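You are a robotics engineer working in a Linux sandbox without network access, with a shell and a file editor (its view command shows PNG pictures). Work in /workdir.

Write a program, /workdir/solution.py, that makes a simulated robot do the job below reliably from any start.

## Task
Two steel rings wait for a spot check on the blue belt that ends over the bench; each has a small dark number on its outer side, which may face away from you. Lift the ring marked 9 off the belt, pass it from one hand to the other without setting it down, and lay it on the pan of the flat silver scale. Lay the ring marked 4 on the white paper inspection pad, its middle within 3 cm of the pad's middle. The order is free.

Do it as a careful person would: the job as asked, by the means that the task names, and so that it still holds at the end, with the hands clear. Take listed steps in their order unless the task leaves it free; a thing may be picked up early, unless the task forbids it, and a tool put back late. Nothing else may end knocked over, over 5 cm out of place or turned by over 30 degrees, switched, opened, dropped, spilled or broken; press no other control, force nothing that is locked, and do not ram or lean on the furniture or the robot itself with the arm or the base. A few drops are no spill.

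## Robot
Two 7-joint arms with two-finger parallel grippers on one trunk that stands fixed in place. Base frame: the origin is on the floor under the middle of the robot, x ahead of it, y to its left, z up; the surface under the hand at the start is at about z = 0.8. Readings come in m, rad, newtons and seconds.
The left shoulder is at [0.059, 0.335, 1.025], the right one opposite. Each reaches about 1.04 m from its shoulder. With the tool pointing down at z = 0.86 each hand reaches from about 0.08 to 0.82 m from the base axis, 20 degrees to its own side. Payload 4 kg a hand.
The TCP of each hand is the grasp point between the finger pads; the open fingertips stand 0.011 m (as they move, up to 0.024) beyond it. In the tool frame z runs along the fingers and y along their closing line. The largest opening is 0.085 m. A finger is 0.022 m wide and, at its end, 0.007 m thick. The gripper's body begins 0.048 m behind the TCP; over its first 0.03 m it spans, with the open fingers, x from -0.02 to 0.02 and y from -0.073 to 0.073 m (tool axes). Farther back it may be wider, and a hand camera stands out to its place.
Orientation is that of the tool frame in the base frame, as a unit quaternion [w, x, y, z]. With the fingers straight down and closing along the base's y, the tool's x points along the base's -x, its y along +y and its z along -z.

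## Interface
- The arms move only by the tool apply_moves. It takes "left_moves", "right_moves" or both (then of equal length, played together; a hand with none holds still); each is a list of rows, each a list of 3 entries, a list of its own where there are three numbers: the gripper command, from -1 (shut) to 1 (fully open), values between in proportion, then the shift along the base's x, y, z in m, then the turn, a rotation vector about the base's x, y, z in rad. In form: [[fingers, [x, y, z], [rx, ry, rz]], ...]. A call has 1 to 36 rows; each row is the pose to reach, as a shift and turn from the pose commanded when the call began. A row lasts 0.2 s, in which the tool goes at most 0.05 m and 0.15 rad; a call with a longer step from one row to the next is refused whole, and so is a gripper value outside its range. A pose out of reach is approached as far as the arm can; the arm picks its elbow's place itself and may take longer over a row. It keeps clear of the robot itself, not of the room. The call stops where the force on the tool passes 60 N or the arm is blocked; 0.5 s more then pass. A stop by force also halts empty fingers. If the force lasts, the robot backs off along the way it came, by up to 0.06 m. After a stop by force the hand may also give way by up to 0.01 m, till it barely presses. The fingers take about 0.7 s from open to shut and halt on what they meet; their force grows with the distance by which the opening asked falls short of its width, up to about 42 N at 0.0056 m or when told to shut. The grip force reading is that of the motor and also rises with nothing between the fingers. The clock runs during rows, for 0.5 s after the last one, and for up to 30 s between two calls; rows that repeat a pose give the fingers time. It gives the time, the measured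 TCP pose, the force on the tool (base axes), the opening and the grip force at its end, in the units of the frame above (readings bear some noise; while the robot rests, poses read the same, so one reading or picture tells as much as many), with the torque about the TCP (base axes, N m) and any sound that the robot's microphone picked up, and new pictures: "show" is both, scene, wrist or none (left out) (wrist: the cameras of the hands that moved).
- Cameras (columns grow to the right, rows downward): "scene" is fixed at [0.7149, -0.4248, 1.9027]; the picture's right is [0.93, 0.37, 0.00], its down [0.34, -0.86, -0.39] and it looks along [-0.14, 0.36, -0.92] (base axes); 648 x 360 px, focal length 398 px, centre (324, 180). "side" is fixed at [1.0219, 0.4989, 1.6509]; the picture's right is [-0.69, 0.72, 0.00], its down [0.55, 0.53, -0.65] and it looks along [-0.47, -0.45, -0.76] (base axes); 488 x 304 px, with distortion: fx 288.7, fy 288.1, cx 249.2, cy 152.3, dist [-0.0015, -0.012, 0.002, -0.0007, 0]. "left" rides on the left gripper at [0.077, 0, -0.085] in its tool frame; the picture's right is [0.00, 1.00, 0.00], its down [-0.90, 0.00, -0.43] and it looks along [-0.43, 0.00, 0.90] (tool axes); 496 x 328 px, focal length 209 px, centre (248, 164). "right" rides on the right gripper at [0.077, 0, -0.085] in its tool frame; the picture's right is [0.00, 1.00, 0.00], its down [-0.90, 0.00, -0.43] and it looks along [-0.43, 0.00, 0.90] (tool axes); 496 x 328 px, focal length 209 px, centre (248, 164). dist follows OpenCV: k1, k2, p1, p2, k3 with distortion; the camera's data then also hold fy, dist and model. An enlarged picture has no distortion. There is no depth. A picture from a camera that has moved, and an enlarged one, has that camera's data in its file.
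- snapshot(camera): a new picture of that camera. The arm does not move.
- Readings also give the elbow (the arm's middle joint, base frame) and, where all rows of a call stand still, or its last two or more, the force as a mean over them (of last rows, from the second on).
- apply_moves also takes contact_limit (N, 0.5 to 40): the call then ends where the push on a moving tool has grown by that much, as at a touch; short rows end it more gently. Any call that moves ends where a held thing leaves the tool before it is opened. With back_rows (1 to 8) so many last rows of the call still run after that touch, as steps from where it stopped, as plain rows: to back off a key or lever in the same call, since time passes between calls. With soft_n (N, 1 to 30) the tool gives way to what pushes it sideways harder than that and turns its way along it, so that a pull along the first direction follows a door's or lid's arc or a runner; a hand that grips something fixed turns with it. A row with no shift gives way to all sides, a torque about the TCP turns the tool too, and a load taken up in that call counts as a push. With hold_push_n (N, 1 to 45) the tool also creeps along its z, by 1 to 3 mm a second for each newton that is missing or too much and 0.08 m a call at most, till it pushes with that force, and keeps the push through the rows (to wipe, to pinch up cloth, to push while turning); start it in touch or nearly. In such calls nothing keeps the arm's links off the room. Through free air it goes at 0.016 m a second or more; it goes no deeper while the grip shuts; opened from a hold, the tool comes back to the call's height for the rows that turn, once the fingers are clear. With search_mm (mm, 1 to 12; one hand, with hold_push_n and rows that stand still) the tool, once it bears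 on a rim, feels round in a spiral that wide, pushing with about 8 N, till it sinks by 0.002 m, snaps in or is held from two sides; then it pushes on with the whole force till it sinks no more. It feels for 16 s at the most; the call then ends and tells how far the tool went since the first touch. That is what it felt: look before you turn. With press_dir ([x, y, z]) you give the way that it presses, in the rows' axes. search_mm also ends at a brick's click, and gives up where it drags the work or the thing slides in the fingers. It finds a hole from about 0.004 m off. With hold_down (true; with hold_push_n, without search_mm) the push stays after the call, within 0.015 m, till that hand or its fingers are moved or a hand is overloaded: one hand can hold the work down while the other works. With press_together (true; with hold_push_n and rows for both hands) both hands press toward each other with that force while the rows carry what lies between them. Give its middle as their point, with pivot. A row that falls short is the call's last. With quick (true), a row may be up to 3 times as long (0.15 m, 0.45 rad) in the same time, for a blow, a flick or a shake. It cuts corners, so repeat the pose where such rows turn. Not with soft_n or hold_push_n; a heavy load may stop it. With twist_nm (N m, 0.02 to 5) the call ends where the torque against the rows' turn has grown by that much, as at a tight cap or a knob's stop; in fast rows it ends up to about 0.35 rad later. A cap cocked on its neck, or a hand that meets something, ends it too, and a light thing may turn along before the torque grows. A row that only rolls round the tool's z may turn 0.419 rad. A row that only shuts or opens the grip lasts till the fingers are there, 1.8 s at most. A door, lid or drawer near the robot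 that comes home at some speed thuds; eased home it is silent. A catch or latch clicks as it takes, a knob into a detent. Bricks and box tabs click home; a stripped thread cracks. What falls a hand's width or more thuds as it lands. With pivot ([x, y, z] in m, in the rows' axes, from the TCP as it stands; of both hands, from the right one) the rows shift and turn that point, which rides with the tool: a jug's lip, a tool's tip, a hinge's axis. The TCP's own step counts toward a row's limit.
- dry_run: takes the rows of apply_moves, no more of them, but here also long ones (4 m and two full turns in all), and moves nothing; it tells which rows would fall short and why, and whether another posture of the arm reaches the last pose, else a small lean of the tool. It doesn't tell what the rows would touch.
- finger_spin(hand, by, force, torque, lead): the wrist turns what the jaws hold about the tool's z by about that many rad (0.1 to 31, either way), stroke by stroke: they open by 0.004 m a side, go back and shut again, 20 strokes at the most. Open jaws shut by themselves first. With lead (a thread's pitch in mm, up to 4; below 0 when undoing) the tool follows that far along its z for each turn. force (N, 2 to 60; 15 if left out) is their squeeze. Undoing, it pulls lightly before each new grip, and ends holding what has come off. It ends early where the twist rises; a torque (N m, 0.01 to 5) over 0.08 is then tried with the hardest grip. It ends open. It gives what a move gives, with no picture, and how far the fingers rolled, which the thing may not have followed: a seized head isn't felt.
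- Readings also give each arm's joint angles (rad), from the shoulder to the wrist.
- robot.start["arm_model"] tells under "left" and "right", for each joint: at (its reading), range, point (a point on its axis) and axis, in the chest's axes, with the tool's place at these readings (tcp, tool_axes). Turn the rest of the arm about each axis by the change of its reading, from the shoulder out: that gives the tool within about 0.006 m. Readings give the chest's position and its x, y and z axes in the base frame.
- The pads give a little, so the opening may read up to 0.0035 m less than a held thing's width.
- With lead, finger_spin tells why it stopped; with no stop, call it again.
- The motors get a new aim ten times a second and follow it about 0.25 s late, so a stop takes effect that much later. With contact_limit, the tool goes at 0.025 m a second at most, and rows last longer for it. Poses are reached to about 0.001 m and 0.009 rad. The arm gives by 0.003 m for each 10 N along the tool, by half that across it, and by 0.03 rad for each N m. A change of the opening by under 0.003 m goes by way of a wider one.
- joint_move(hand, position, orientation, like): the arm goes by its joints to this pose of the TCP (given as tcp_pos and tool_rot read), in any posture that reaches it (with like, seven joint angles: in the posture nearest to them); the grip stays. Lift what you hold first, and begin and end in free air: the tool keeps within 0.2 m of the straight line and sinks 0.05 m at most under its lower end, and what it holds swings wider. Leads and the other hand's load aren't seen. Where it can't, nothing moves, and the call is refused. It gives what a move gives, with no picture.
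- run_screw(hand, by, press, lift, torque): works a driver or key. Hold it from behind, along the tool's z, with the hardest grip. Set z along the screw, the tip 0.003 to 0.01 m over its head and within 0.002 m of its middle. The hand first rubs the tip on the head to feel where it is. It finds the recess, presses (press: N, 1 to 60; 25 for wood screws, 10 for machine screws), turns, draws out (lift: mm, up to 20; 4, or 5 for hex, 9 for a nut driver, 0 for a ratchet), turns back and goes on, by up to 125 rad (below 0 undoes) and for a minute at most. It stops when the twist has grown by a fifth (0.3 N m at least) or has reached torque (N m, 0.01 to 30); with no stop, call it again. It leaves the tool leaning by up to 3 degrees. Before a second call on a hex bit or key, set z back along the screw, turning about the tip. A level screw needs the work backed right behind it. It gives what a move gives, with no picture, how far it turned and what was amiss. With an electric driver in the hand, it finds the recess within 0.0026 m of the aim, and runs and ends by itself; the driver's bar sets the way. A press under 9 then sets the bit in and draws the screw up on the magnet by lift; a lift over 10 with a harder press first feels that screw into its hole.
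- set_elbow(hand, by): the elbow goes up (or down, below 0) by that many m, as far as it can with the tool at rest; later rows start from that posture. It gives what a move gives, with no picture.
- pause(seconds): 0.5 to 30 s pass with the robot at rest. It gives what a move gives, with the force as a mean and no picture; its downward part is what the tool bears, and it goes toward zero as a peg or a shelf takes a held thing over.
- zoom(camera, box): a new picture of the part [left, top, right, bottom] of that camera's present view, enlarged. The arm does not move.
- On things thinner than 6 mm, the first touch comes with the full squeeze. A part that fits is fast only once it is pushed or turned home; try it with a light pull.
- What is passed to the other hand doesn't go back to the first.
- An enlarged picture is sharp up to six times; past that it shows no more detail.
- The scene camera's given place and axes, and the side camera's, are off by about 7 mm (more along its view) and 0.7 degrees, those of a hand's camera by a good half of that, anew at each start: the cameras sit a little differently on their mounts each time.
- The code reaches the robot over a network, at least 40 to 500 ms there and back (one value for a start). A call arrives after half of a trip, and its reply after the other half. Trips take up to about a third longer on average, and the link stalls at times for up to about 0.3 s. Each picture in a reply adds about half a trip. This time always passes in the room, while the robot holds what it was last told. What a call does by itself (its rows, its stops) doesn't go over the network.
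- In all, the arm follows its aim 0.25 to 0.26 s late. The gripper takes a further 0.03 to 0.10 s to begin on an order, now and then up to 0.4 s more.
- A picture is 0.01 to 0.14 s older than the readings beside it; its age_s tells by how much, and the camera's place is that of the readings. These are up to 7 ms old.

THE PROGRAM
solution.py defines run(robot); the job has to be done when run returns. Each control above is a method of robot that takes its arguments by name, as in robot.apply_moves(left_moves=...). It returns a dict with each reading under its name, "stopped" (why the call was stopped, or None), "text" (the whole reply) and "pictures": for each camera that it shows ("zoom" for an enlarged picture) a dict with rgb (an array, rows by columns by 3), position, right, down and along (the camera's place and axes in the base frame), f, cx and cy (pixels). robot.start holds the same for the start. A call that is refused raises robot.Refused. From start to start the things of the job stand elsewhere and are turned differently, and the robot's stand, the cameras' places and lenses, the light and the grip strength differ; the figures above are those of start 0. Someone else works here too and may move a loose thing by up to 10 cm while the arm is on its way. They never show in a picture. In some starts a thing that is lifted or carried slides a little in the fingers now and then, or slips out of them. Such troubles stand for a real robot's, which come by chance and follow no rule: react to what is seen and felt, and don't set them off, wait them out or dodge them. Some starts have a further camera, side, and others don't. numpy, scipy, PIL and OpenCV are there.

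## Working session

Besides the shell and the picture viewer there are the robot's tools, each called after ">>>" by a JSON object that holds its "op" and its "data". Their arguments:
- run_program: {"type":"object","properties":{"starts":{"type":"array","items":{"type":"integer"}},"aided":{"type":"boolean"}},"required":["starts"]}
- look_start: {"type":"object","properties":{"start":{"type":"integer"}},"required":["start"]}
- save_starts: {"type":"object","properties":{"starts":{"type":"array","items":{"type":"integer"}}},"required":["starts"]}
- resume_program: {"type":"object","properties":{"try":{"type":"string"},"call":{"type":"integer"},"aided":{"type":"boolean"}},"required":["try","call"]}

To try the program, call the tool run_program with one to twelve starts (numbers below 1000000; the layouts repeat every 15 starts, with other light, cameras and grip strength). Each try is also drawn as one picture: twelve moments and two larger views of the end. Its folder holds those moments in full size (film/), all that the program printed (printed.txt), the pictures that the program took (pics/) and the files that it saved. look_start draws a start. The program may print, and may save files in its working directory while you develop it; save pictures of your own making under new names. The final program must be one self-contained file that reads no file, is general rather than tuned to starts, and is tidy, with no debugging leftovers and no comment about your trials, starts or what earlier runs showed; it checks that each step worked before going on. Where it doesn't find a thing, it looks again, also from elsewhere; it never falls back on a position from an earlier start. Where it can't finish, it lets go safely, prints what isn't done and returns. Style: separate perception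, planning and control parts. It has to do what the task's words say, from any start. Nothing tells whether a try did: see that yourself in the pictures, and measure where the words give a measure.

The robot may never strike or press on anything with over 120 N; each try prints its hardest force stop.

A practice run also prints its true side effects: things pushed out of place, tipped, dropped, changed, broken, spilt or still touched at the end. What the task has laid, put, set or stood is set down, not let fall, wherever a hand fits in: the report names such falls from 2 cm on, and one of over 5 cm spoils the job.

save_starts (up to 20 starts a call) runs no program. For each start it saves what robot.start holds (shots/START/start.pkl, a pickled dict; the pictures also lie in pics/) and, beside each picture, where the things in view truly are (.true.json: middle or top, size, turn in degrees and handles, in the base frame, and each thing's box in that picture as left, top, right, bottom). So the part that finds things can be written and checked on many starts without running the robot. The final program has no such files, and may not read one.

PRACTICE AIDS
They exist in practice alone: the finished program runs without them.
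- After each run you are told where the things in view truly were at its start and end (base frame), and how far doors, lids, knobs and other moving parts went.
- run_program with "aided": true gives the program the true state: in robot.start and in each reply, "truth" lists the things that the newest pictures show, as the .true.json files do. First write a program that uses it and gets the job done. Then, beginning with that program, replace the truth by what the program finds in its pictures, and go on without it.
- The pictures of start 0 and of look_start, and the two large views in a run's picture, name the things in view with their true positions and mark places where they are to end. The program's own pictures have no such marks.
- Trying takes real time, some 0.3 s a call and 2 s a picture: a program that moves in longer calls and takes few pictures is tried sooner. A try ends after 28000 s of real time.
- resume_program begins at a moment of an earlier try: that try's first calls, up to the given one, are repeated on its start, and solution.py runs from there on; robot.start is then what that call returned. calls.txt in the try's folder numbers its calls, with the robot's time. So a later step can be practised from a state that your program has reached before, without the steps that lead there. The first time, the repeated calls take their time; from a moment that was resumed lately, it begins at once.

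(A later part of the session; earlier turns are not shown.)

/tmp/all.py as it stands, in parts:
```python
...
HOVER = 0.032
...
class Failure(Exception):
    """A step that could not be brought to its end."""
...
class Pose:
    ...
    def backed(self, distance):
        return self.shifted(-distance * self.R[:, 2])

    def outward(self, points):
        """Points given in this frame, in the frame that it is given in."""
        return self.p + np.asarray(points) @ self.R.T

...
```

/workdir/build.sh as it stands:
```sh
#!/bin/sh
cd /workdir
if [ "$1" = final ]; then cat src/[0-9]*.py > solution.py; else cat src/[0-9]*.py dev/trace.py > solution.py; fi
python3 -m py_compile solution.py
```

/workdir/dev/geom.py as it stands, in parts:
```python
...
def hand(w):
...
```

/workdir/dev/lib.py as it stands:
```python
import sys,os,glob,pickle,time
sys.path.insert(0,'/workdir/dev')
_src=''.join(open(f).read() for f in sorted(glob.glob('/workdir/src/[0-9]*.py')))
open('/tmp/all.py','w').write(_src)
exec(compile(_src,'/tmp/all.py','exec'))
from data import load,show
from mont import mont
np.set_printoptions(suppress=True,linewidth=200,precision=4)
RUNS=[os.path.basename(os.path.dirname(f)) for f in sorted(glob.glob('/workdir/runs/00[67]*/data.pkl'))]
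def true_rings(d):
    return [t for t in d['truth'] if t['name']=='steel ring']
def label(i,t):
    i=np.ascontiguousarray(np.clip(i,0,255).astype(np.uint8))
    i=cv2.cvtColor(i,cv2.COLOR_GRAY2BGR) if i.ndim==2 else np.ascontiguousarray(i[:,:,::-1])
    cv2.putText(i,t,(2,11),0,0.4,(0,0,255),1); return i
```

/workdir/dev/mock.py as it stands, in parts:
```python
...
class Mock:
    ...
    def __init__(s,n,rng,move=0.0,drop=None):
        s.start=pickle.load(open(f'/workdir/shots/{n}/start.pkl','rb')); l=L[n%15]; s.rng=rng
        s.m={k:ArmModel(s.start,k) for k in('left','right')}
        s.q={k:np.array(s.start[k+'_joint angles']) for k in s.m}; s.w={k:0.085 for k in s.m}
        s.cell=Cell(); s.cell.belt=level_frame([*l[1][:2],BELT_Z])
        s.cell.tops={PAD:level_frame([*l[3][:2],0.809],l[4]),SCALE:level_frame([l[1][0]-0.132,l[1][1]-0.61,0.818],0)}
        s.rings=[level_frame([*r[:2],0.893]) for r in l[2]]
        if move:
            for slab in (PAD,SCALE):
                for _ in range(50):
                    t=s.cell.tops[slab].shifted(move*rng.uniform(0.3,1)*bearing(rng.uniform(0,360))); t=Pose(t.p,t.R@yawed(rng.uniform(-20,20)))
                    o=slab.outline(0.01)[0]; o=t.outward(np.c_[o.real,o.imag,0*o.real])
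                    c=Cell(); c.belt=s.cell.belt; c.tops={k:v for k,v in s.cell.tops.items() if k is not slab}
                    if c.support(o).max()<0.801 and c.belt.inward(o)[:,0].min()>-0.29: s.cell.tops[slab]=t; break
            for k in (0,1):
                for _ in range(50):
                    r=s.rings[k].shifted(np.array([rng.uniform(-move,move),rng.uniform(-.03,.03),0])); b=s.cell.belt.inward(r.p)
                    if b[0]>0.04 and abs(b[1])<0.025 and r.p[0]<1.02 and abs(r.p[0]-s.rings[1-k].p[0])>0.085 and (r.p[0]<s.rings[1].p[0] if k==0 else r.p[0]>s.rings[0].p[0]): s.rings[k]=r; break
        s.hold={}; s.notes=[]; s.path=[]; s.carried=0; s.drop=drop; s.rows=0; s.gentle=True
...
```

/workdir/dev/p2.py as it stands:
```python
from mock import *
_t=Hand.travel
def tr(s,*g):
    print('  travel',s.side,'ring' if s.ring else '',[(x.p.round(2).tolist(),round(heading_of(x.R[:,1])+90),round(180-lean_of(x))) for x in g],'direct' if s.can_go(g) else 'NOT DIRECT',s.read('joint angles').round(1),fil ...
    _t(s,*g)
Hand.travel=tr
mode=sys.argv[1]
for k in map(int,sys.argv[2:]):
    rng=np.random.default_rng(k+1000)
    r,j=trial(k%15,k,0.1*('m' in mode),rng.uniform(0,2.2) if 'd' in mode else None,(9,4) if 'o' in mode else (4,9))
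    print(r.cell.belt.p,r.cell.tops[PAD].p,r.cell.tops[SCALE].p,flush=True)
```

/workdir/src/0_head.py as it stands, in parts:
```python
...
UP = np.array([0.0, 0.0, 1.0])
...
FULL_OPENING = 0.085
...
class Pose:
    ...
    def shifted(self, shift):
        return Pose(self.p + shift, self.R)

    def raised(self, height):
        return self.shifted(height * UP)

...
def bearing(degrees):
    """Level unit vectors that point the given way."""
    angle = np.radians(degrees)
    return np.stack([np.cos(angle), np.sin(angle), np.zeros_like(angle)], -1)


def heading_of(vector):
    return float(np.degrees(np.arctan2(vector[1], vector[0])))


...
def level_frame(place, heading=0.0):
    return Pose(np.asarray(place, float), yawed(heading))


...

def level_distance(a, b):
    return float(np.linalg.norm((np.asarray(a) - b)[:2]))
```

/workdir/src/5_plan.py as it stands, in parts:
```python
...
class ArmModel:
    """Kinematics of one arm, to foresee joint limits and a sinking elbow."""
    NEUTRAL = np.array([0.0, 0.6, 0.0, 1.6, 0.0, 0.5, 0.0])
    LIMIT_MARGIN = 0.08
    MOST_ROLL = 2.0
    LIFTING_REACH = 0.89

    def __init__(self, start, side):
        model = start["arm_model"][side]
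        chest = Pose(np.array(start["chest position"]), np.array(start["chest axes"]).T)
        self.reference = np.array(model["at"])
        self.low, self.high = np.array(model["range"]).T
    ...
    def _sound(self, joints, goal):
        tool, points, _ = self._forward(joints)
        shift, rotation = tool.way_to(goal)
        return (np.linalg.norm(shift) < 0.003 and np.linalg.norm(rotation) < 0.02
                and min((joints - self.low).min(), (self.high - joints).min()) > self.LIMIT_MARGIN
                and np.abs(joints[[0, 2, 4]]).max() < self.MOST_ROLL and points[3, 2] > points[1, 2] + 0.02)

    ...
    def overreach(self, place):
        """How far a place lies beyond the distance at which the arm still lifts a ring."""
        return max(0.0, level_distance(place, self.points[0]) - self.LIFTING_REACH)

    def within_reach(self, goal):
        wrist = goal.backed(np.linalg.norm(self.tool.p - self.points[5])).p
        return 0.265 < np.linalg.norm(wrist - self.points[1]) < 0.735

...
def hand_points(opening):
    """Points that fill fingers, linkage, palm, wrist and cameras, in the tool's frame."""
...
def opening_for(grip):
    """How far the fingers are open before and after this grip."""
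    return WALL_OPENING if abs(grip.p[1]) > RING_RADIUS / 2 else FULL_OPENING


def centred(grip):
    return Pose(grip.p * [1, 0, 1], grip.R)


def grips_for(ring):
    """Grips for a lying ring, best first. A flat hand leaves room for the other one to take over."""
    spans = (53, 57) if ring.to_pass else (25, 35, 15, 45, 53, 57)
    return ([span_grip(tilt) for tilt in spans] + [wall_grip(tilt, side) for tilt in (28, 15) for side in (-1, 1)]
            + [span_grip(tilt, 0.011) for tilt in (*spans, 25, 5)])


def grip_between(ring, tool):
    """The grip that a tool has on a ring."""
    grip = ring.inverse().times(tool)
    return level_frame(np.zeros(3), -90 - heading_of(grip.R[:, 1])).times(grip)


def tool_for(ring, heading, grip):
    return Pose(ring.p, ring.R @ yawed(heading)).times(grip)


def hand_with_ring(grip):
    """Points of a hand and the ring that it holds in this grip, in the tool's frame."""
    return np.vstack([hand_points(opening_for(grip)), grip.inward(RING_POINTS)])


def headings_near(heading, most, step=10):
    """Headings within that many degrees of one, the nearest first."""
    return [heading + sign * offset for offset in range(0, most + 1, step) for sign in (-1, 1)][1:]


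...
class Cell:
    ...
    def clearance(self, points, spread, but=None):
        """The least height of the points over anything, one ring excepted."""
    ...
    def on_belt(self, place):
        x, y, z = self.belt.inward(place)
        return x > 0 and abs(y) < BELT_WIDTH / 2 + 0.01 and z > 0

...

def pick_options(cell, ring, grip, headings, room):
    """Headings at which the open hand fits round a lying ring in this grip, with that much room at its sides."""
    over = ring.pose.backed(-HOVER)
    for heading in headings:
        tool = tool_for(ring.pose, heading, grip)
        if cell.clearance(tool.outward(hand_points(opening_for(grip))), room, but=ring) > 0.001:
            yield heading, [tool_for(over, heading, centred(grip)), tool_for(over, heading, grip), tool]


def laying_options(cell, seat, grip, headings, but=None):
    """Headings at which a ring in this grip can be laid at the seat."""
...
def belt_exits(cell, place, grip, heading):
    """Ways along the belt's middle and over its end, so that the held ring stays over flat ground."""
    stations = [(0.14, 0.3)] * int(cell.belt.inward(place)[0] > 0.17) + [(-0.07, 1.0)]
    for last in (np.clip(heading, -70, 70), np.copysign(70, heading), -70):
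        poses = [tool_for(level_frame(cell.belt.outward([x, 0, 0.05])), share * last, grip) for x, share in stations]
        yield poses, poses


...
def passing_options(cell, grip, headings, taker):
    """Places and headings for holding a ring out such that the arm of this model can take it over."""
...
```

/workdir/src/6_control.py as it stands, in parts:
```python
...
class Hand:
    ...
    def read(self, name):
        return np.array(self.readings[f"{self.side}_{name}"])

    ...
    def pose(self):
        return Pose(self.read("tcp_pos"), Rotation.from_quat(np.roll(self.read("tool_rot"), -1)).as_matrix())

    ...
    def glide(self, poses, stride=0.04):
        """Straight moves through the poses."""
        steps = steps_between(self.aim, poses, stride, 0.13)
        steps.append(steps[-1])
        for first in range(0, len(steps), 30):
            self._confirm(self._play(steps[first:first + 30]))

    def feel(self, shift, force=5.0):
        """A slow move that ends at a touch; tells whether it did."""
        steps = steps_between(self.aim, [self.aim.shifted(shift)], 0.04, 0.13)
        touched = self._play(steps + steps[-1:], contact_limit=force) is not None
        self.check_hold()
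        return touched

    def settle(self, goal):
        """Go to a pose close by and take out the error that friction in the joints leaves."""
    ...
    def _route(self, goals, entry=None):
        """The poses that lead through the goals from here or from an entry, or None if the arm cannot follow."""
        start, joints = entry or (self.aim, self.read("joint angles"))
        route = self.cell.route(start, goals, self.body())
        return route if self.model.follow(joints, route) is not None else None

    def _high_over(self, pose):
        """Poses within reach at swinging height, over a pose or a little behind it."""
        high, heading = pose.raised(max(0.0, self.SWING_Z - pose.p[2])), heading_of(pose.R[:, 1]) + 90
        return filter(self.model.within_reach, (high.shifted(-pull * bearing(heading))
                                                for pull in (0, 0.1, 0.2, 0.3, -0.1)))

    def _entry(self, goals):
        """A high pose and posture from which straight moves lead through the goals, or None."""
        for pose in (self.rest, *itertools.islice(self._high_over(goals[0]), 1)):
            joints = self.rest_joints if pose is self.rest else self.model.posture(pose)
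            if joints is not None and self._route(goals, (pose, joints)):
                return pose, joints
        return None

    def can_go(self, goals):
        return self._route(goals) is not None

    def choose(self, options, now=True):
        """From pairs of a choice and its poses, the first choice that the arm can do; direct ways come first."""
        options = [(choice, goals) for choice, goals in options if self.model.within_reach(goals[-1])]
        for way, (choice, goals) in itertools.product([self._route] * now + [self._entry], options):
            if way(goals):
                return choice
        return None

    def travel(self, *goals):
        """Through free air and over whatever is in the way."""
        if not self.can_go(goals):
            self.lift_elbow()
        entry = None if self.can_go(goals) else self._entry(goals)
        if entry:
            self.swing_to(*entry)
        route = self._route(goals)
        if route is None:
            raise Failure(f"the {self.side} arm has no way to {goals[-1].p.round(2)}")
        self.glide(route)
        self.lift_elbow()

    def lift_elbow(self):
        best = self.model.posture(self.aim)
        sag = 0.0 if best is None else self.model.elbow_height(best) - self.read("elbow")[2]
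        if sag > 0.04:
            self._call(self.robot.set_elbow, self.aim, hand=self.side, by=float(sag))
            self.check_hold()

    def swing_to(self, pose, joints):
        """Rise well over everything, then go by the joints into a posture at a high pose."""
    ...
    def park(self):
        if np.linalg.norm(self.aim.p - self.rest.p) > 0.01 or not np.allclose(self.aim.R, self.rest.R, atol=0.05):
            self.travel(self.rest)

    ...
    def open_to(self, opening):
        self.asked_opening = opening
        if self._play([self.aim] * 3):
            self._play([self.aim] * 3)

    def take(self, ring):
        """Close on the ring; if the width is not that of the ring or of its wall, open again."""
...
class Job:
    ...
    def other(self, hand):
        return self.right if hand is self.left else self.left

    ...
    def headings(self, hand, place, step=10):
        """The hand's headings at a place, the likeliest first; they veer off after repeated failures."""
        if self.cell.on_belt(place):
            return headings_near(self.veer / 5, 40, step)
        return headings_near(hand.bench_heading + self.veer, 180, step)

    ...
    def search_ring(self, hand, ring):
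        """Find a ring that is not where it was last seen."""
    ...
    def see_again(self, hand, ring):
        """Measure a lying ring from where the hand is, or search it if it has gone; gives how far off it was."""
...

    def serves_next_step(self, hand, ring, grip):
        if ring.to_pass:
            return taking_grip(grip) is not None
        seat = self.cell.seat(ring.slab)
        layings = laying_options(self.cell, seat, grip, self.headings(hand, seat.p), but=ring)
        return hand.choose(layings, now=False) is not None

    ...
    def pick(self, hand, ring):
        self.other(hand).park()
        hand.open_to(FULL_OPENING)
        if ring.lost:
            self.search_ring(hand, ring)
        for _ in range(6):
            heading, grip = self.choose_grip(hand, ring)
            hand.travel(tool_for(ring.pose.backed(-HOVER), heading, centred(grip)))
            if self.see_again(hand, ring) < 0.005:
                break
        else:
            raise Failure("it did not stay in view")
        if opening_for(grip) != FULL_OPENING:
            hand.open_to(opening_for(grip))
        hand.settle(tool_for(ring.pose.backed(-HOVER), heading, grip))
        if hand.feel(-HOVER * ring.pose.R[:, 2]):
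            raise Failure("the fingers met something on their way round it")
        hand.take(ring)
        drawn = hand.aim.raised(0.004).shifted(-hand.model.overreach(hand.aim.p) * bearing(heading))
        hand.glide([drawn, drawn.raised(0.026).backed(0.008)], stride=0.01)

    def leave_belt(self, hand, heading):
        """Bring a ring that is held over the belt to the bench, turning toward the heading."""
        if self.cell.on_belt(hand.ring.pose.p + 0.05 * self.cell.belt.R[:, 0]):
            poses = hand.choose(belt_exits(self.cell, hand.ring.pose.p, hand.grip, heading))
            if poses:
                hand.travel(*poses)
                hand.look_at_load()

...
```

```bash
cd /workdir; grep -H "^  L t" runs/011_*/trace.txt | grep -E " (2\.[789]|3\. )\] el" | cut -c1-200 | head -20; grep -H "^  L t" runs/011_*/trace.txt | grep -E " -(2\.[0-9 ]) +[-0-9. ]+ +[-0-9. ]+\] el" | cut -c1-200 | head
```

```text
runs/011_start20/trace.txt:  L t8.6 rows5  [0.413 0.201 1.13 ] h180 t0 err [ 0.9 -0.2  1.6] q [-0.1  0.2 -0.5  1.4  0.1  1.6  2.7] el1.44 w0.085 F [0.  0.1 0.8]  
runs/011_start21/trace.txt:  L t8.8 rows2  [0.45  0.305 1.13 ] h180 t0 err [ 0.8 -0.4  0.1] q [-0.3  0.2 -0.4  1.4  0.1  1.6  3. ] el1.44 w0.0848 F [ 0.4 -0.4  0.5]  
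runs/011_start23/trace.txt:  L t57.8 rows12  [0.601 0.279 0.941] h-30 t53 err [-0.2  1.  -0.6] q [-0.6  0.5 -0.6  2.2 -2.1  0.4  2.8] el1.39 w0.0849 F [-0.4 -0.5  0.6]  
runs/011_start23/trace.txt:  L t59.1 rows2  [0.601 0.279 0.94 ] h-30 t53 err [ 0.3  0.1 -0.8] q [-0.6  0.5 -0.5  2.2 -2.1  0.4  2.8] el1.39 w0.0849 F [-0.4 -0.4 -0.3]  
runs/011_start23/trace.txt:  L t60.2 rows2  [0.602 0.28  0.939] h-30 t53 err [ 0.8  0.7 -0.5] q [-0.6  0.5 -0.5  2.2 -2.1  0.4  2.8] el1.39 w0.0849 F [ 0.2 -0.7  0.5]  
runs/011_start23/trace.txt:  L t61.2 rows2  [0.602 0.28  0.939] h-30 t53 err [ 0.9  0.2 -0.1] q [-0.6  0.5 -0.5  2.2 -2.1  0.4  2.8] el1.39 w0.0849 F [-0.1  0.   0.5]  
runs/011_start23/trace.txt:  L t63.5 rows2 feel [0.602 0.28  0.907] h-30 t53 err [ 0.  -2.4 -1.5] q [-0.5  0.6 -0.3  2.2 -2.2  0.5  2.9] el1.38 w0.0852 F [-0.8 -0.2 -0.9] stopped in row 2 (left hand):
runs/011_start23/trace.txt:  L t64.7 rows3  [0.602 0.282 0.909] h-30 t53 err [-0.1  0.1 -0.3] q [-0.5  0.6 -0.3  2.2 -2.2  0.5  2.9] el1.38 w0.0852 F [-0.3  0.2  0.1]  
runs/011_start33/trace.txt:  L t8.4 rows5  [0.402 0.222 1.13 ] h180 t0 err [-0.9  0.6 -0.8] q [-0.3  0.2 -0.7  1.5  0.1  1.6  2.7] el1.44 w0.0853 F [ 0.7  0.1 -0.1]  
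runs/011_start23/trace.txt:  L t57.8 rows12  [0.601 0.279 0.941] h-30 t53 err [-0.2  1.  -0.6] q [-0.6  0.5 -0.6  2.2 -2.1  0.4  2.8] el1.39 w0.0849 F [-0.4 -0.5  0.6]  
runs/011_start23/trace.txt:  L t59.1 rows2  [0.601 0.279 0.94 ] h-30 t53 err [ 0.3  0.1 -0.8] q [-0.6  0.5 -0.5  2.2 -2.1  0.4  2.8] el1.39 w0.0849 F [-0.4 -0.4 -0.3]  
runs/011_start23/trace.txt:  L t60.2 rows2  [0.602 0.28  0.939] h-30 t53 err [ 0.8  0.7 -0.5] q [-0.6  0.5 -0.5  2.2 -2.1  0.4  2.8] el1.39 w0.0849 F [ 0.2 -0.7  0.5]  
runs/011_start23/trace.txt:  L t61.2 rows2  [0.602 0.28  0.939] h-30 t53 err [ 0.9  0.2 -0.1] q [-0.6  0.5 -0.5  2.2 -2.1  0.4  2.8] el1.39 w0.0849 F [-0.1  0.   0.5]  
runs/011_start23/trace.txt:  L t63.5 rows2 feel [0.602 0.28  0.907] h-30 t53 err [ 0.  -2.4 -1.5] q [-0.5  0.6 -0.3  2.2 -2.2  0.5  2.9] el1.38 w0.0852 F [-0.8 -0.2 -0.9] stopped in row 2 (left hand):
runs/011_start23/trace.txt:  L t64.7 rows3  [0.602 0.282 0.909] h-30 t53 err [-0.1  0.1 -0.3] q [-0.5  0.6 -0.3  2.2 -2.2  0.5  2.9] el1.38 w0.0852 F [-0.3  0.2  0.1]  
runs/011_start23/trace.txt:  L t66.4 rows5  [0.595 0.287 0.955] h-30 t53 err [-0.7  0.5  1.1] q [-0.6  0.5 -0.4  2.2 -2.   0.5  2.6] el1.40 w0.0849 F [-1.  -0.6  0.3]  
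runs/011_start23/trace.txt:  L t67.7 rows3  [0.595 0.287 0.955] h-30 t53 err [-0.6  0.7  1.4] q [-0.6  0.5 -0.4  2.2 -2.   0.5  2.6] el1.40 w0.0849 F [-0.7 -0.6  0.1]  
```

```bash
cd /workdir; python3 - <<'E'
import re
p='src/5_plan.py'; s=open(p).read()
s=s.replace("LIMIT_MARGIN = 0.08","LIMIT_MARGIN = 0.15")
s=s.replace("np.abs(joints[[0, 2, 4]]).max() < self.MOST_ROLL","np.abs(joints[[0, 2]]).max() < self.MOST_ROLL")
s=s.replace('''def pick_options(cell, ring, grip, headings, room):
    """Headings at which the open hand fits round a lying ring in this grip, with that much room at its sides."""
    over = ring.pose.backed(-HOVER)
    for heading in headings:
        tool = tool_for(ring.pose, heading, grip)
        if cell.clearance(tool.outward(hand_points(opening_for(grip))), room, but=ring) > 0.001:
            yield heading, [tool_for(over, heading, centred(grip)), tool_for(over, heading, grip), tool]
''','''def pick_options(cell, ring, grip, headings, room):
    """Headings at which the open hand fits round a lying ring in this grip, with that much room at its sides."""
    for heading in headings:
        poses = approach(ring.pose, heading, grip)
        if cell.clearance(poses[-1].outward(hand_points(opening_for(grip))), room, but=ring) > 0.001:
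            yield heading, poses
''')
s=s.replace('''def hand_with_ring(grip):''','''def approach(ring, heading, grip):
    """Tool poses for taking a lying ring: to look at it, to begin the descent, and to close the fingers."""
    over = ring.backed(-HOVER)
    return [tool_for(over, heading, centred(grip)), tool_for(over, heading, grip), tool_for(ring, heading, grip)]


def hand_with_ring(grip):''')
open(p,'w').write(s)
p='src/6_control.py'; s=open(p).read()
s=s.replace('''    def travel(self, *goals):
        """Through free air and over whatever is in the way."""
        if not self.can_go(goals):
            self.lift_elbow()
        entry = None if self.can_go(goals) else self._entry(goals)
        if entry:
            self.swing_to(*entry)
        route = self._route(goals)
        if route is None:
            raise Failure(f"the {self.side} arm has no way to {goals[-1].p.round(2)}")
        self.glide(route)
        self.lift_elbow()
''','''    def travel(self, *goals, onward=()):
        """Through free air and over whatever is in the way, into a posture that also serves the onward poses."""
        chain = [*goals, *onward]
        if not self.can_go(chain):
            self.lift_elbow()
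        entry = None if self.can_go(chain) else self._entry(chain)
        if entry:
            self.swing_to(*entry)
        route = self._route(goals)
        if route is None:
            raise Failure(f"the {self.side} arm has no way to {goals[-1].p.round(2)}")
        self.glide(route)
        self.lift_elbow()
''')
s=s.replace('''            hand.travel(tool_for(ring.pose.backed(-HOVER), heading, centred(grip)))
            if self.see_again''','''            look, *onward = approach(ring.pose, heading, grip)
            hand.travel(look, onward=onward)
            if self.see_again''')
s=s.replace("hand.settle(tool_for(ring.pose.backed(-HOVER), heading, grip))","hand.settle(approach(ring.pose, heading, grip)[1])")
open(p,'w').write(s)
p='dev/mock.py'; s=open(p).read()
s=s.replace("s.m={k:ArmModel(s.start,k) for k in('left','right')}","s.m={k:ArmModel(s.start,k) for k in('left','right')}\n        for m in s.m.values(): m.LIMIT_MARGIN=0.03; m.MOST_ROLL=2.3")
open(p,'w').write(s)
p='dev/p2.py'; s=open(p).read()
s=s.replace("def tr(s,*g):","def tr(s,*g,**k):").replace("_t(s,*g)","_t(s,*g,**k)")
open(p,'w').write(s)
E
cd dev; export OMP_NUM_THREADS=1; (python3 mock.py d 0 45 > /tmp/d1.txt 2>&1 &) ; python3 mock.py d 45 90 > /tmp/d2.txt 2>&1; sleep 15; cat /tmp/d1.txt /tmp/d2.txt | sed 's/Ring .: the ring slipped out of the [a-z]* hand.//' | cut -c1-230
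```

```text
0 0 OK  carried 2.82 rows 449 edge 0.09 zmax 1.23 apart 0.11 7s ['drop left [-0.07 -0.02 -0.07]', 'swing left', 'SWING WITH RING']  
1 1 OK  carried 2.15 rows 395 edge 0.15 zmax 0.94 apart 0.11 4s ['drop left [-0.1  -0.17 -0.07]']  
2 2 OK  carried 1.94 rows 378 edge 0.13 zmax 0.94 apart 0.07 4s ['drop left [0.12 0.01 0.01]', 'swing left']  
3 3 OK  carried 2.12 rows 381 edge 0.14 zmax 0.95 apart 0.11 4s ['drop left [-0.01 -0.18 -0.06]']  
4 4 OK  carried 1.97 rows 383 edge 0.11 zmax 0.94 apart 0.11 4s ['drop left [0.05 0.02 0.01]']  
5 5 OK  carried 2.29 rows 420 edge 0.13 zmax 0.94 apart 0.09 4s ['drop left [0.14 0.   0.01]']  
6 6 OK  carried 2.02 rows 401 edge 0.11 zmax 0.94 apart 0.11 4s ['drop left [ 0.26 -0.01  0.01]']  
7 7 OK  carried 2.05 rows 381 edge 0.15 zmax 0.94 apart 0.04 4s ['drop left [-0.07  0.07 -0.07]']  
8 8 OK  carried 1.96 rows 374 edge 0.14 zmax 0.94 apart 0.10 4s ['drop left [-0.09 -0.1  -0.06]']  
9 9 OK  carried 2.38 rows 434 edge 0.13 zmax 0.94 apart 0.10 4s ['drop left [0.23 0.   0.01]']  
10 10 OK  carried 1.99 rows 378 edge 0.14 zmax 0.94 apart 0.10 4s ['drop left [-0.06  0.05 -0.07]']  
11 11 OK  carried 1.92 rows 403 edge 0.12 zmax 0.94 apart 0.10 4s ['drop left [0.28 0.   0.01]']  
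12 12 OK  carried 2.58 rows 443 edge 0.15 zmax 0.94 apart 0.10 5s ['drop left [ 0.03 -0.25 -0.07]']  
13 13 OK  carried 2.30 rows 413 edge 0.11 zmax 0.94 apart 0.09 4s ['drop right [-0.13 -0.39 -0.07]']  
14 14 OK  carried 2.42 rows 429 edge 0.13 zmax 1.12 apart 0.09 6s ['drop left [-0.08 -0.06 -0.07]', 'swing left', 'SWING WITH RING']  
0 15 OK  carried 2.09 rows 414 edge 0.09 zmax 0.94 apart 0.11 4s ['drop left [ 0.26 -0.01  0.01]']  
1 16 OK  carried 2.18 rows 394 edge 0.12 zmax 0.94 apart 0.10 4s ['drop left [-0.01 -0.23 -0.07]']  
2 17 OK  carried 1.94 rows 324 edge 0.15 zmax 0.94 apart 0.10 3s [] 
3 18 OK  carried 2.07 rows 405 edge 0.15 zmax 0.95 apart 0.10 4s ['drop right [-0.11 -0.19 -0.06]']  
4 19 OK  carried 2.24 rows 403 edge 0.11 zmax 0.94 apart 0.11 4s ['drop left [-0.06 -0.25 -0.06]']  
5 20 OK  carried 2.77 rows 437 edge 0.12 zmax 1.12 apart 0.09 6s ['drop left [-0.08 -0.   -0.07]', 'swing left', 'SWING WITH RING']  
6 21 OK  carried 2.06 rows 401 edge 0.11 zmax 0.94 apart 0.11 4s ['drop left [0.19 0.01 0.01]']  
7 22 OK  carried 1.92 rows 368 edge 0.14 zmax 0.94 apart 0.04 4s ['drop left [ 0.09 -0.02  0.01]']  
8 23 OK  carried 1.92 rows 382 edge 0.14 zmax 0.94 apart 0.10 4s ['drop left [ 0.12 -0.02  0.01]', 'swing left']  
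9 24 OK  carried 2.46 rows 430 edge 0.08 zmax 0.94 apart 0.10 4s ['drop left [-0.21 -0.26 -0.07]']  
10 25 OK  carried 2.11 rows 380 edge 0.15 zmax 0.94 apart 0.10 4s ['drop right [-0.13 -0.62 -0.05]']  
11 26 OK  carried 2.05 rows 396 edge 0.14 zmax 0.94 apart 0.11 4s ['drop left [ 0.   -0.24 -0.06]']  
12 27 OK  carried 2.34 rows 417 edge 0.13 zmax 0.94 apart 0.10 4s ['drop left [ 0.15 -0.02  0.01]']  
13 28 OK  carried 2.27 rows 410 edge 0.11 zmax 0.94 apart 0.09 4s ['drop right [-0.09 -0.47 -0.07]']  
14 29 OK  carried 2.17 rows 398 edge 0.12 zmax 0.94 apart 0.09 4s ['drop right [-0.12 -0.58 -0.05]']  
0 30 OK  carried 2.12 rows 407 edge 0.09 zmax 0.94 apart 0.11 4s ['drop left [-0.16 -0.19 -0.07]']  
1 31 OK  carried 2.15 rows 409 edge 0.13 zmax 0.94 apart 0.10 4s ['drop right [-0.16 -0.28 -0.07]']  
2 32 OK  carried 2.25 rows 388 edge 0.12 zmax 0.94 apart 0.10 4s ['drop right [-0.12 -0.59 -0.05]']  
3 33 OK  carried 2.15 rows 386 edge 0.10 zmax 0.95 apart 0.11 4s ['drop right [-0.19 -0.65 -0.05]']  
4 34 OK  carried 1.97 rows 344 edge 0.11 zmax 0.94 apart 0.11 3s [] 
5 35 OK  carried 2.45 rows 419 edge 0.12 zmax 0.94 apart 0.09 4s ['drop left [-0.11 -0.3  -0.06]']  
6 36 OK  carried 2.02 rows 383 edge 0.11 zmax 0.94 apart 0.11 4s ['drop left [0.36 0.02 0.01]']  
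7 37 OK  carried 1.94 rows 387 edge 0.13 zmax 0.94 apart 0.04 4s ['drop left [ 0.21 -0.02  0.01]']  
8 38 OK  carried 1.85 rows 387 edge 0.14 zmax 0.94 apart 0.10 4s ['drop left [0.14 0.01 0.01]']  
9 39 OK  carried 2.40 rows 431 edge 0.13 zmax 0.94 apart 0.10 4s ['drop right [-0.07 -0.43 -0.07]']  
10 40 OK  carried 2.13 rows 386 edge 0.13 zmax 0.94 apart 0.10 4s ['drop right [-0.08 -0.61 -0.05]']  
11 41 OK  carried 1.92 rows 347 edge 0.14 zmax 0.94 apart 0.11 4s [] 
12 42 OK  carried 2.71 rows 423 edge 0.12 zmax 0.94 apart 0.11 5s ['drop left [-0.01 -0.39 -0.06]']  
13 43 OK  carried 2.35 rows 429 edge 0.11 zmax 0.94 apart 0.09 6s ['drop left [-0.08 -0.02 -0.06]']  
14 44 OK  carried 1.86 rows 389 edge 0.13 zmax 0.94 apart 0.09 4s ['drop left [ 0.04 -0.    0.01]']  
0 45 OK  carried 2.14 rows 403 edge 0.09 zmax 0.94 apart 0.11 5s ['drop right [-0.16 -0.74 -0.07]']  
1 46 OK  carried 2.09 rows 422 edge 0.15 zmax 0.94 apart 0.11 4s ['drop left [ 0.03 -0.02  0.01]', 'wall pick']  
2 47 OK  carried 2.04 rows 379 edge 0.14 zmax 0.94 apart 0.08 4s ['drop left [-0.11 -0.15 -0.06]']  
3 48 OK  carried 2.06 rows 391 edge 0.13 zmax 0.95 apart 0.11 4s ['drop right [-0.16 -0.48 -0.07]']  
4 49 OK  carried 2.00 rows 408 edge 0.11 zmax 0.94 apart 0.11 4s ['drop left [ 0.38 -0.    0.01]']  
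5 50 OK  carried 2.29 rows 418 edge 0.13 zmax 0.94 apart 0.09 4s ['drop left [0.12 0.   0.01]', 'swing left']  
6 51 OK  carried 2.03 rows 390 edge 0.11 zmax 0.94 apart 0.11 4s ['drop right [-0.16 -0.57 -0.05]']  
7 52 OK  carried 1.94 rows 388 edge 0.12 zmax 0.94 apart 0.04 4s ['drop left [0.31 0.   0.01]']  
8 53 OK  carried 2.15 rows 386 edge 0.10 zmax 0.94 apart 0.10 4s ['drop right [-0.1  -0.62 -0.05]']  
9 54 OK  carried 2.42 rows 437 edge 0.12 zmax 0.94 apart 0.10 4s ['drop left [ 0.3  -0.02  0.01]']  
10 55 OK  carried 2.08 rows 384 edge 0.10 zmax 0.94 apart 0.10 4s ['drop right [-0.19 -0.65 -0.05]']  
11 56 OK  carried 2.00 rows 348 edge 0.15 zmax 0.94 apart 0.11 4s [] 
12 57 OK  carried 2.33 rows 405 edge 0.12 zmax 0.94 apart 0.11 4s ['drop left [0.45 0.02 0.01]']  
13 58 OK  carried 2.22 rows 408 edge 0.11 zmax 0.94 apart 0.09 5s ['drop left [ 0.16 -0.01  0.01]']  
14 59 OK  carried 1.93 rows 388 edge 0.13 zmax 0.94 apart 0.09 4s ['drop left [-0.13 -0.04 -0.07]']  
0 60 OK  carried 2.03 rows 355 edge 0.09 zmax 0.94 apart 0.11 4s [] 
1 61 OK  carried 2.14 rows 398 edge 0.14 zmax 0.94 apart 0.11 4s ['drop left [-0.1  -0.16 -0.07]']  
2 62 OK  carried 2.05 rows 386 edge 0.15 zmax 0.94 apart 0.10 4s ['drop right [-0.13 -0.34 -0.07]']  
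3 63 OK  carried 1.98 rows 340 edge 0.15 zmax 0.95 apart 0.11 3s [] 
4 64 OK  carried 1.99 rows 407 edge 0.11 zmax 0.94 apart 0.11 4s ['drop left [ 0.38 -0.02  0.01]']  
5 65 OK  carried 2.52 rows 421 edge 0.12 zmax 0.94 apart 0.09 4s ['drop right [-0.11 -0.59 -0.05]']  
6 66 OK  carried 2.09 rows 400 edge 0.11 zmax 0.94 apart 0.11 4s ['drop left [ 0.09 -0.02  0.01]', 'swing left']  
7 67 OK  carried 1.89 rows 326 edge 0.15 zmax 0.94 apart 0.04 3s [] 
8 68 OK  carried 2.06 rows 385 edge 0.14 zmax 0.94 apart 0.10 4s ['drop right [-0.12 -0.65 -0.05]']  
9 69 OK  carried 2.47 rows 425 edge 0.10 zmax 0.94 apart 0.10 4s ['drop right [-0.17 -0.74 -0.07]']  
10 70 OK  carried 2.12 rows 411 edge 0.14 zmax 0.94 apart 0.10 4s ['drop left [-0.03 -0.15 -0.06]']  
11 71 OK  carried 2.28 rows 404 edge 0.12 zmax 0.94 apart 0.10 4s ['drop left [-0.01 -0.29 -0.06]']  
12 72 OK  carried 2.36 rows 416 edge 0.15 zmax 0.94 apart 0.10 4s ['drop left [ 0.21 -0.01  0.01]', 'swing left']  
13 73 OK  carried 2.15 rows 409 edge 0.11 zmax 0.94 apart 0.09 4s ['drop left [ 0.4  -0.01  0.01]']  
14 74 OK  carried 1.88 rows 343 edge 0.12 zmax 0.94 apart 0.09 3s [] 
0 75 OK  carried 2.05 rows 402 edge 0.09 zmax 0.94 apart 0.11 4s ['drop right [-0.14 -0.61 -0.05]']  
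1 76 OK  carried 2.11 rows 392 edge 0.15 zmax 0.94 apart 0.11 4s ['drop left [0.3  0.01 0.01]']  
2 77 OK  carried 1.98 rows 328 edge 0.12 zmax 0.94 apart 0.10 3s [] 
3 78 OK  carried 2.24 rows 395 edge 0.15 zmax 0.95 apart 0.11 4s ['drop right [-0.1  -0.63 -0.05]']  
4 79 OK  carried 1.93 rows 344 edge 0.11 zmax 0.94 apart 0.11 3s [] 
5 80 OK  carried 2.29 rows 408 edge 0.13 zmax 0.94 apart 0.09 4s ['drop right [-0.12 -0.64 -0.05]']  
6 81 OK  carried 2.34 rows 480 edge 0.11 zmax 0.96 apart 0.11 6s ['drop left [ 0.11  0.11 -0.07]', 'wall pick']  Ring 9: the other hand had no room to take it over. 
7 82 OK  carried 2.02 rows 385 edge 0.17 zmax 0.94 apart 0.04 4s ['drop right [-0.11 -0.46 -0.07]']  
8 83 OK  carried 2.00 rows 380 edge 0.14 zmax 0.94 apart 0.10 5s ['drop left [-0.07  0.05 -0.07]', 'wall pick']  
9 84 OK  carried 2.40 rows 433 edge 0.11 zmax 0.94 apart 0.10 4s ['drop right [-0.02 -0.39 -0.07]']  
10 85 OK  carried 2.18 rows 385 edge 0.12 zmax 0.94 apart 0.10 4s ['drop right [-0.14 -0.61 -0.05]']  
11 86 OK  carried 2.12 rows 392 edge 0.13 zmax 0.94 apart 0.11 4s ['drop right [-0.16 -0.65 -0.05]']  
12 87 OK  carried 2.34 rows 415 edge 0.14 zmax 0.94 apart 0.10 4s ['drop left [ 0.23 -0.01  0.01]', 'swing left']  
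13 88 OK  carried 2.17 rows 400 edge 0.13 zmax 0.94 apart 0.04 5s ['drop left [-0.11 -0.04 -0.06]']  
14 89 OK  carried 2.09 rows 404 edge 0.13 zmax 0.94 apart 0.09 4s ['drop left [-0.07 -0.03 -0.07]']  
```

```bash
cd /workdir/dev; export OMP_NUM_THREADS=1; (python3 mock.py o 0 15 > /tmp/d1.txt 2>&1; python3 mock.py omd 15 60 >> /tmp/d1.txt 2>&1) & (python3 mock.py n 0 15 > /tmp/d2.txt 2>&1; python3 mock.py md 100 145 >> /tmp/d2.txt 2>&1); wait; cat /tmp/d1.txt /tmp/d2.txt | sed 's/Ring .: the ring slipped out of the [a-z]* hand.//' | grep -E "FAIL|SWING|unsound|Ring|seen|Error|wall" | cut -c1-330; wc -l /tmp/d1.txt /tmp/d2.txt; cd ..; ./build.sh
```

```text
7 7 OK  carried 2.42 rows 340 edge 0.15 zmax 1.23 apart 0.25 4s ['SWING WITH RING'] 
11 11 OK  carried 1.89 rows 343 edge 0.12 zmax 0.94 apart 0.27 5s ['wall pick'] 
14 14 OK  carried 1.84 rows 345 edge 0.13 zmax 0.94 apart 0.30 4s ['wall pick'] 
1 16 OK  carried 2.22 rows 388 edge 0.13 zmax 0.94 apart 0.14 4s ['drop left [-0.11 -0.17 -0.07]', 'swing left', 'scale seen 0.55']  
11 26 OK  carried 2.36 rows 398 edge 0.15 zmax 1.23 apart 0.19 4s ['SWING WITH RING', 'drop left [ 0.11 -0.01  0.01]', 'swing left']  
13 43 OK  carried 2.36 rows 418 edge 0.14 zmax 1.12 apart 0.16 6s ['drop left [-0.06 -0.09 -0.06]', 'swing left', 'SWING WITH RING']  
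0 45 OK  carried 2.09 rows 392 edge 0.11 zmax 0.94 apart 0.09 4s ['swing left', 'scale seen 0.53', 'drop left [-0.16 -0.26 -0.06]']  
1 46 OK  carried 2.22 rows 424 edge 0.18 zmax 0.94 apart 0.11 5s ['drop left [0.04 0.   0.01]', 'swing left', 'wall pick']  
3 48 OK  carried 2.34 rows 384 edge 0.14 zmax 1.23 apart 0.13 4s ['SWING WITH RING', 'scale seen 0.55', 'drop left [0.25 0.01 0.01]']  
14 59 OK  carried 2.35 rows 407 edge 0.14 zmax 1.23 apart 0.19 4s ['SWING WITH RING', 'drop right [-0.14 -0.22 -0.06]']  
3 108 OK  carried 2.35 rows 401 edge 0.16 zmax 1.01 apart 0.08 4s ['drop left [-0.01  0.12 -0.07]', 'scale seen 0.60']  
4 109 OK  carried 2.05 rows 416 edge 0.11 zmax 0.94 apart 0.11 5s ['drop left [0.04 0.   0.01]', 'wall pick']  
7 112 FAIL carried 1.82 rows 426 edge 0.16 zmax 1.05 apart 0.06 35s ['drop left [-0.1  -0.31 -0.06]', 'unsound left [0.42 0.02 1.07]', 'unsound left [0.42 0.02 1.09]', 'unsound left [0.43 0.02 1.11]', 'unsound left [0.45 0.01 1.12]', 'unsound left [0.46 0.   1.13]']  Ring 9: the left hand did not arrive: unsound. Ring 9: the lef
8 113 OK  carried 2.00 rows 334 edge 0.14 zmax 0.94 apart 0.10 3s ['scale seen 0.60'] 
10 115 OK  carried 2.35 rows 398 edge 0.18 zmax 1.02 apart 0.07 4s ['drop left [-0.08 -0.25 -0.06]', 'scale seen 0.60']  
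7 142 OK  carried 2.05 rows 398 edge 0.15 zmax 0.94 apart 0.10 4s ['drop left [0.04 0.01 0.01]', 'wall pick']  
   60 /tmp/d1.txt
   60 /tmp/d2.txt
  120 total
```

```bash
cd /workdir/dev; export OMP_NUM_THREADS=1; python3 p2.py md 112 2>&1 | cut -c1-260 | head -40; python3 p2.py o 7 2>&1 | cut -c1-260 | head -8
```

```text
  travel left  [([0.68, 0.34, 0.93], 0, 25)] direct [ 0.1  0.2  0.   1.2  0.   1.1 -0.1]
  travel left ring [([0.45, 0.34, 0.94], -70, 25)] direct [-0.   0.5  0.   1.6 -0.   0.6  0.1]
  travel left ring [([0.45, 0.18, 0.89], -80, 25)] direct [-0.9  0.4 -0.8  1.9 -0.2  0.8  1.6]
  travel left ring [([0.49, 0.08, 0.86], -80, 25)] direct [-0.5  0.5 -0.7  2.  -0.1  0.6  1.3]
  travel left  [([0.48, 0.13, 0.98], -80, 30)] direct [-0.1  0.6 -0.6  1.9 -0.1  0.5  1.1]
  travel left  [([0.85, 0.34, 0.93], 0, 53)] direct [-0.4  0.5 -0.8  1.8 -0.2  0.8  1.3]
  travel left ring [([0.66, 0.34, 0.94], -21, 53), ([0.45, 0.34, 0.94], -70, 53)] direct [-0.1  0.8 -0.1  1.5 -0.6 -0.1  0.7]
  travel left ring [([0.41, -0.04, 0.87], -80, 53)] direct [-1.2  0.7 -0.7  2.  -0.6  0.9  2.2]
  travel left  [([0.42, 0.12, 0.97], -80, 30)] direct [-0.7  0.7 -1.1  2.3 -1.1  0.3  2.3]
  travel left  [([0.42, 0.03, 0.86], 80, 53)] direct [-0.3  0.3 -0.6  2.  -0.5  0.8  1.5]
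  travel left ring [([0.41, -0.04, 0.87], -80, 53)] NOT DIRECT [ 1.2  1.1  0.4  1.1  0.3  1.7 -2.4]
  travel left ring [([0.41, -0.04, 0.87], -80, 53)] NOT DIRECT [ 1.2  0.9  0.5  0.8  0.4  2.  -2.1]
  travel left ring [([0.41, -0.04, 0.87], -76, 53)] NOT DIRECT [ 1.2  0.9  0.5  0.8  0.4  2.  -2.1]
  travel left ring [([0.41, -0.04, 0.87], -84, 53)] NOT DIRECT [ 1.2  0.9  0.5  0.7  0.4  2.  -2. ]
  travel left ring [([0.41, -0.04, 0.87], -70, 53)] NOT DIRECT [ 1.2  0.9  0.5  0.7  0.4  2.  -2. ]
  travel left ring [([0.41, -0.04, 0.87], -90, 53)] NOT DIRECT [ 1.2  0.9  0.5  0.6  0.4  2.  -1.9]
  travel left ring [([0.41, -0.04, 0.87], -72, 53)] NOT DIRECT [ 1.2  0.9  0.5  0.6  0.4  2.  -1.9]
  travel left ring [([0.41, -0.04, 0.87], -80, 53)] NOT DIRECT [ 1.2  0.9  0.5  0.6  0.4  2.  -1.9]
  travel left ring [([0.41, -0.04, 0.87], -64, 53)] NOT DIRECT [ 1.2  0.9  0.5  0.6  0.4  2.  -1.9]
  travel left ring [([0.41, -0.04, 0.85], -80, 53)] NOT DIRECT [ 1.2  0.9  0.5  0.6  0.4  2.  -1.9]
  travel left ring [([0.41, -0.04, 0.85], 0, 53)] NOT DIRECT [ 1.2  0.9  0.5  0.6  0.4  2.  -1.9]
  travel left ring [([0.41, -0.04, 0.85], -90, 53)] NOT DIRECT [ 1.2  0.9  0.5  0.6  0.4  2.  -1.9]
  travel left ring [([0.41, -0.04, 0.85], -80, 53)] NOT DIRECT [ 1.2  0.9  0.5  0.6  0.4  2.  -1.9]
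  travel left ring [([0.48, 0.13, 0.98], -80, 30)] NOT DIRECT [ 1.2  0.9  0.5  0.6  0.4  2.  -1.9]
  travel left ring [([0.49, 0.08, 0.86], -80, 25)] NOT DIRECT [ 1.2  0.9  0.5  0.6  0.4  2.  -1.9]
  travel left ring [([0.49, 0.08, 0.86], -80, 25)] NOT DIRECT [ 1.2  0.9  0.5  0.6  0.4  2.  -1.9]
  travel left ring [([0.49, 0.08, 0.86], -80, 25)] NOT DIRECT [ 1.2  0.9  0.5  0.6  0.4  2.  -1.9]
  travel left ring [([0.49, 0.08, 0.86], -60, 25)] NOT DIRECT [ 1.2  0.9  0.5  0.6  0.4  2.  -1.9]
  travel left ring [([0.49, 0.08, 0.86], 260, 25)] NOT DIRECT [ 1.2  0.9  0.5  0.6  0.4  2.  -1.9]
  travel left ring [([0.49, 0.08, 0.86], -30, 25)] NOT DIRECT [ 1.2  0.9  0.5  0.6  0.4  2.  -1.9]
  travel left ring [([0.49, 0.08, 0.86], 230, 25)] NOT DIRECT [ 1.2  0.9  0.5  0.6  0.4  2.  -1.9]
  travel left ring [([0.49, 0.08, 0.86], 10, 25)] NOT DIRECT [ 1.2  0.9  0.5  0.6  0.4  2.  -1.9]
  travel left ring [([0.39, 0.14, 0.89], 10, 25)] direct [ 0.8  0.5  0.1  2.   0.6  0.5 -1.4]
  travel left ring [([0.49, 0.08, 0.86], 10, 25)] direct [ 1.   0.3  0.2  2.3  0.7  0.5 -1.6]
  travel left  [([0.45, 0.08, 0.98], 10, 30)] direct [ 0.8  0.5  0.1  1.9  0.6  0.5 -1.4]
  travel left  [([0.64, 0.3, 1.24], 0, 36)] direct [ 1.   0.3  0.1  1.9  0.6  0.8 -1.5]
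7 112 FAIL carried 1.82 rows 426 edge 0.16 zmax 1.05 apart 0.06 43s ['drop left [-0.1  -0.31 -0.06]', 'unsound left [0.42 0.02 1.07]', 'unsound left [0.42 0.02 1.09]', 'unsound left [0.43 0.02 1.11]', 'unsound left [0.45 0.01 1.12]', 'unsound left [0.46 0.   1
[0.522 0.34  0.88 ] [0.4893 0.0823 0.809 ] [ 0.4176 -0.2555  0.818 ]
  travel left  [([0.61, 0.36, 0.93], 0, 53)] direct [ 0.1  0.2  0.   1.2  0.   1.1 -0.1]
  travel left ring [([0.45, 0.34, 0.94], -70, 53)] NOT DIRECT [-0.3  0.4 -0.3  2.3 -0.  -0.5  0.1]
  travel left ring [([0.45, -0.04, 0.87], -80, 53)] direct [-0.7  0.5  0.   2.  -0.9  1.2  2.5]
  travel right  [([0.44, -0.1, 0.96], 50, 28)] direct [-1.1  0.1 -0.6  1.5 -0.4  1.5  1.7]
  travel left  [([0.64, 0.3, 1.24], 0, 36)] direct [-0.2  0.4 -0.3  2.1 -1.3  0.8  2.3]
  travel right ring [([0.41, -0.4, 0.91], 70, 28)] direct [ 0.1  0.5 -0.5  2.1  0.1  0.2  0.3]
  travel right ring [([0.44, -0.29, 0.88], 70, 28)] direct [-1.1  0.5 -0.7  2.  -0.2  0.8  1.9]
  travel right  [([0.39, -0.31, 0.99], 70, 30)] direct [-0.8  0.5 -0.7  2.1 -0.3  0.6  1.6]
```

```bash
cd /workdir; cp -r src backup/src_v2; python3 - <<'E'
p='src/6_control.py'; s=open(p).read()
a=s.index("    def serves_next_step"); b=s.index("    def leave_belt")
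s=s[:a]+'''    def next_step(self, hand, ring, grip):
        """Tool poses that follow on taking a lying ring in this grip; none if the grip does not serve."""
        if ring.to_pass:
            options = passing_options(self.cell, grip, headings_near(hand.bench_heading, 20), self.right.model)
        else:
            seat = self.cell.seat(ring.slab)
            options = laying_options(self.cell, seat, grip, self.headings(hand, seat.p), but=ring)
        poses = hand.choose(((poses, poses) for _, poses in options), now=False) or []
        if poses and self.cell.on_belt(ring.pose.p):
            return next(belt_exits(self.cell, ring.pose.p, grip, tool_heading(poses[0])))[0] + poses
        return poses

    def choose_grip(self, hand, ring):
        """Heading, grip and onward poses for taking a lying ring; if it can be, so that the next step follows on."""
        makeshifts = []
        for room, grip in itertools.product((0.006, 0.002), grips_for(ring)):
            options = list(pick_options(self.cell, ring, grip, self.headings(hand, ring.pose.p), room))
            onward = options and self.next_step(hand, ring, grip)
            heading = hand.choose((heading, poses + onward) for heading, poses in options if onward)
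            if heading is not None:
                return heading, grip, onward
            makeshifts.append((not onward, grip, options))
        for _, grip, options in sorted(makeshifts, key=lambda makeshift: makeshift[0]):
            heading = hand.choose(options)
            if heading is not None:
                return heading, grip, []
        raise Failure("there is no room to take it")

    def pick(self, hand, ring):
        self.other(hand).park()
        hand.open_to(FULL_OPENING)
        if ring.lost:
            self.search_ring(hand, ring)
        for _ in range(6):
            heading, grip, onward = self.choose_grip(hand, ring)
            look, *descent = approach(ring.pose, heading, grip)
            hand.travel(look, onward=descent + onward)
            if self.see_again(hand, ring) < 0.005:
                break
        else:
            raise Failure("it did not stay in view")
        if opening_for(grip) != FULL_OPENING:
            hand.open_to(opening_for(grip))
        hand.settle(approach(ring.pose, heading, grip)[1])
        if hand.feel(-HOVER * ring.pose.R[:, 2]):
            raise Failure("the fingers met something on their way round it")
        hand.take(ring)
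        drawn = hand.aim.raised(0.004).shifted(-hand.model.overreach(hand.aim.p) * bearing(heading))
        hand.glide([drawn, drawn.raised(0.026).backed(0.008)], stride=0.01)

'''+s[b:]
s=s.replace('''        high, heading = pose.raised(max(0.0, self.SWING_Z - pose.p[2])), heading_of(pose.R[:, 1]) + 90
        return filter(self.model.within_reach, (high.shifted(-pull * bearing(heading))
                                                for pull in (0, 0.1, 0.2, 0.3, -0.1)))
''','''        high, ahead = pose.raised(max(0.0, self.SWING_Z - pose.p[2])), bearing(tool_heading(pose))
        return filter(self.model.within_reach, (high.shifted(-pull * ahead) for pull in (0, 0.1, 0.2, 0.3, -0.1)))
''')
s=s.replace('''        options = [(choice, goals) for choice, goals in options if self.model.within_reach(goals[-1])]
''','''        options = [(choice, goals) for choice, goals in options if all(map(self.model.within_reach, goals))]
''')
open(p,'w').write(s)
p='src/0_head.py'; s=open(p).read()
s=s.replace('''def level_distance(''','''def tool_heading(tool):
    return heading_of(np.cross(UP, tool.R[:, 1]))


def level_distance(''')
open(p,'w').write(s)
p='src/5_plan.py'; s=open(p).read()
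s=s.replace("level_frame(np.zeros(3), -90 - heading_of(grip.R[:, 1]))","level_frame(np.zeros(3), -tool_heading(grip))")
open(p,'w').write(s)
E
cat > dev/mockall.sh <<'E'
#!/bin/sh
# usage: mockall.sh "n 0 15" "d 0 45" ... ; two at a time
cd /workdir/dev; export OMP_NUM_THREADS=1; rm -f /tmp/mk_*.txt
printf '%s\n' "$@" | xargs -P 2 -I{} sh -c 'python3 mock.py {} > "/tmp/mk_{}.txt" 2>&1'
for f in /tmp/mk_*.txt; do echo "# $f $(wc -l < "$f") cases, longest $(grep -oE ' [0-9]+s ' "$f" | sort -n | tail -1)"; sed 's/Ring .: the ring slipped out of the [a-z]* hand.//' "$f" | grep -E "FAIL|SWING|unsound|Ring|Error|wall|File" | cut -c1-300; done
E
chmod +x dev/mockall.sh; dev/mockall.sh "n 0 15" "o 0 15" "d 0 45" "md 100 145"
```

```text
# /tmp/mk_d 0 45.txt 45 cases, longest  18s 
0 0 OK  carried 2.16 rows 414 edge 0.09 zmax 0.94 apart 0.11 10s ['drop left [-0.07 -0.02 -0.07]', 'wall pick']  
14 14 OK  carried 1.90 rows 395 edge 0.13 zmax 0.94 apart 0.10 9s ['drop left [-0.08 -0.06 -0.07]', 'wall pick']  
5 20 OK  carried 2.38 rows 439 edge 0.13 zmax 0.93 apart 0.09 10s ['drop left [-0.08 -0.   -0.07]', 'wall pick']  Ring 9: the left arm has no way to [0.44 0.29 0.85]. Ring 9: the left arm has no way to [0.44 0.29 0.85]. 
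9 24 OK  carried 2.46 rows 457 edge 0.08 zmax 0.94 apart 0.10 7s ['drop left [-0.21 -0.26 -0.07]']  Ring 4: the left arm has no way to [0.31 0.08 0.85]. Ring 4: the left arm has no way to [0.31 0.08 0.85]. Ring 4: the left arm has no way to [0.31 0.08 0.85]. 
13 43 OK  carried 2.36 rows 453 edge 0.10 zmax 0.94 apart 0.02 18s ['drop left [-0.08 -0.02 -0.06]', 'swing left', 'swing left']  Ring 4: the left arm has no way to [0.44 0.32 0.86]. Ring 4: the left arm has no way to [0.44 0.32 0.86]. Ring 4: the left arm has no way to [0.44 0.32 0.86]. Ring 4: the
# /tmp/mk_md 100 145.txt 45 cases, longest  12s 
4 109 OK  carried 2.05 rows 416 edge 0.11 zmax 0.94 apart 0.11 8s ['drop left [0.04 0.   0.01]', 'wall pick']  
7 112 OK  carried 1.92 rows 383 edge 0.17 zmax 0.94 apart 0.06 12s ['drop left [-0.1  -0.31 -0.06]', 'wall pick']  
7 142 OK  carried 2.05 rows 399 edge 0.15 zmax 0.94 apart 0.10 6s ['drop left [0.04 0.01 0.01]', 'wall pick']  
# /tmp/mk_n 0 15.txt 15 cases, longest  6s 
# /tmp/mk_o 0 15.txt 15 cases, longest  7s 
7 7 OK  carried 2.42 rows 340 edge 0.15 zmax 1.23 apart 0.25 4s ['SWING WITH RING'] 
11 11 OK  carried 1.89 rows 343 edge 0.12 zmax 0.94 apart 0.27 6s ['wall pick'] 
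14 14 OK  carried 1.84 rows 344 edge 0.13 zmax 0.94 apart 0.30 6s ['wall pick'] 
```

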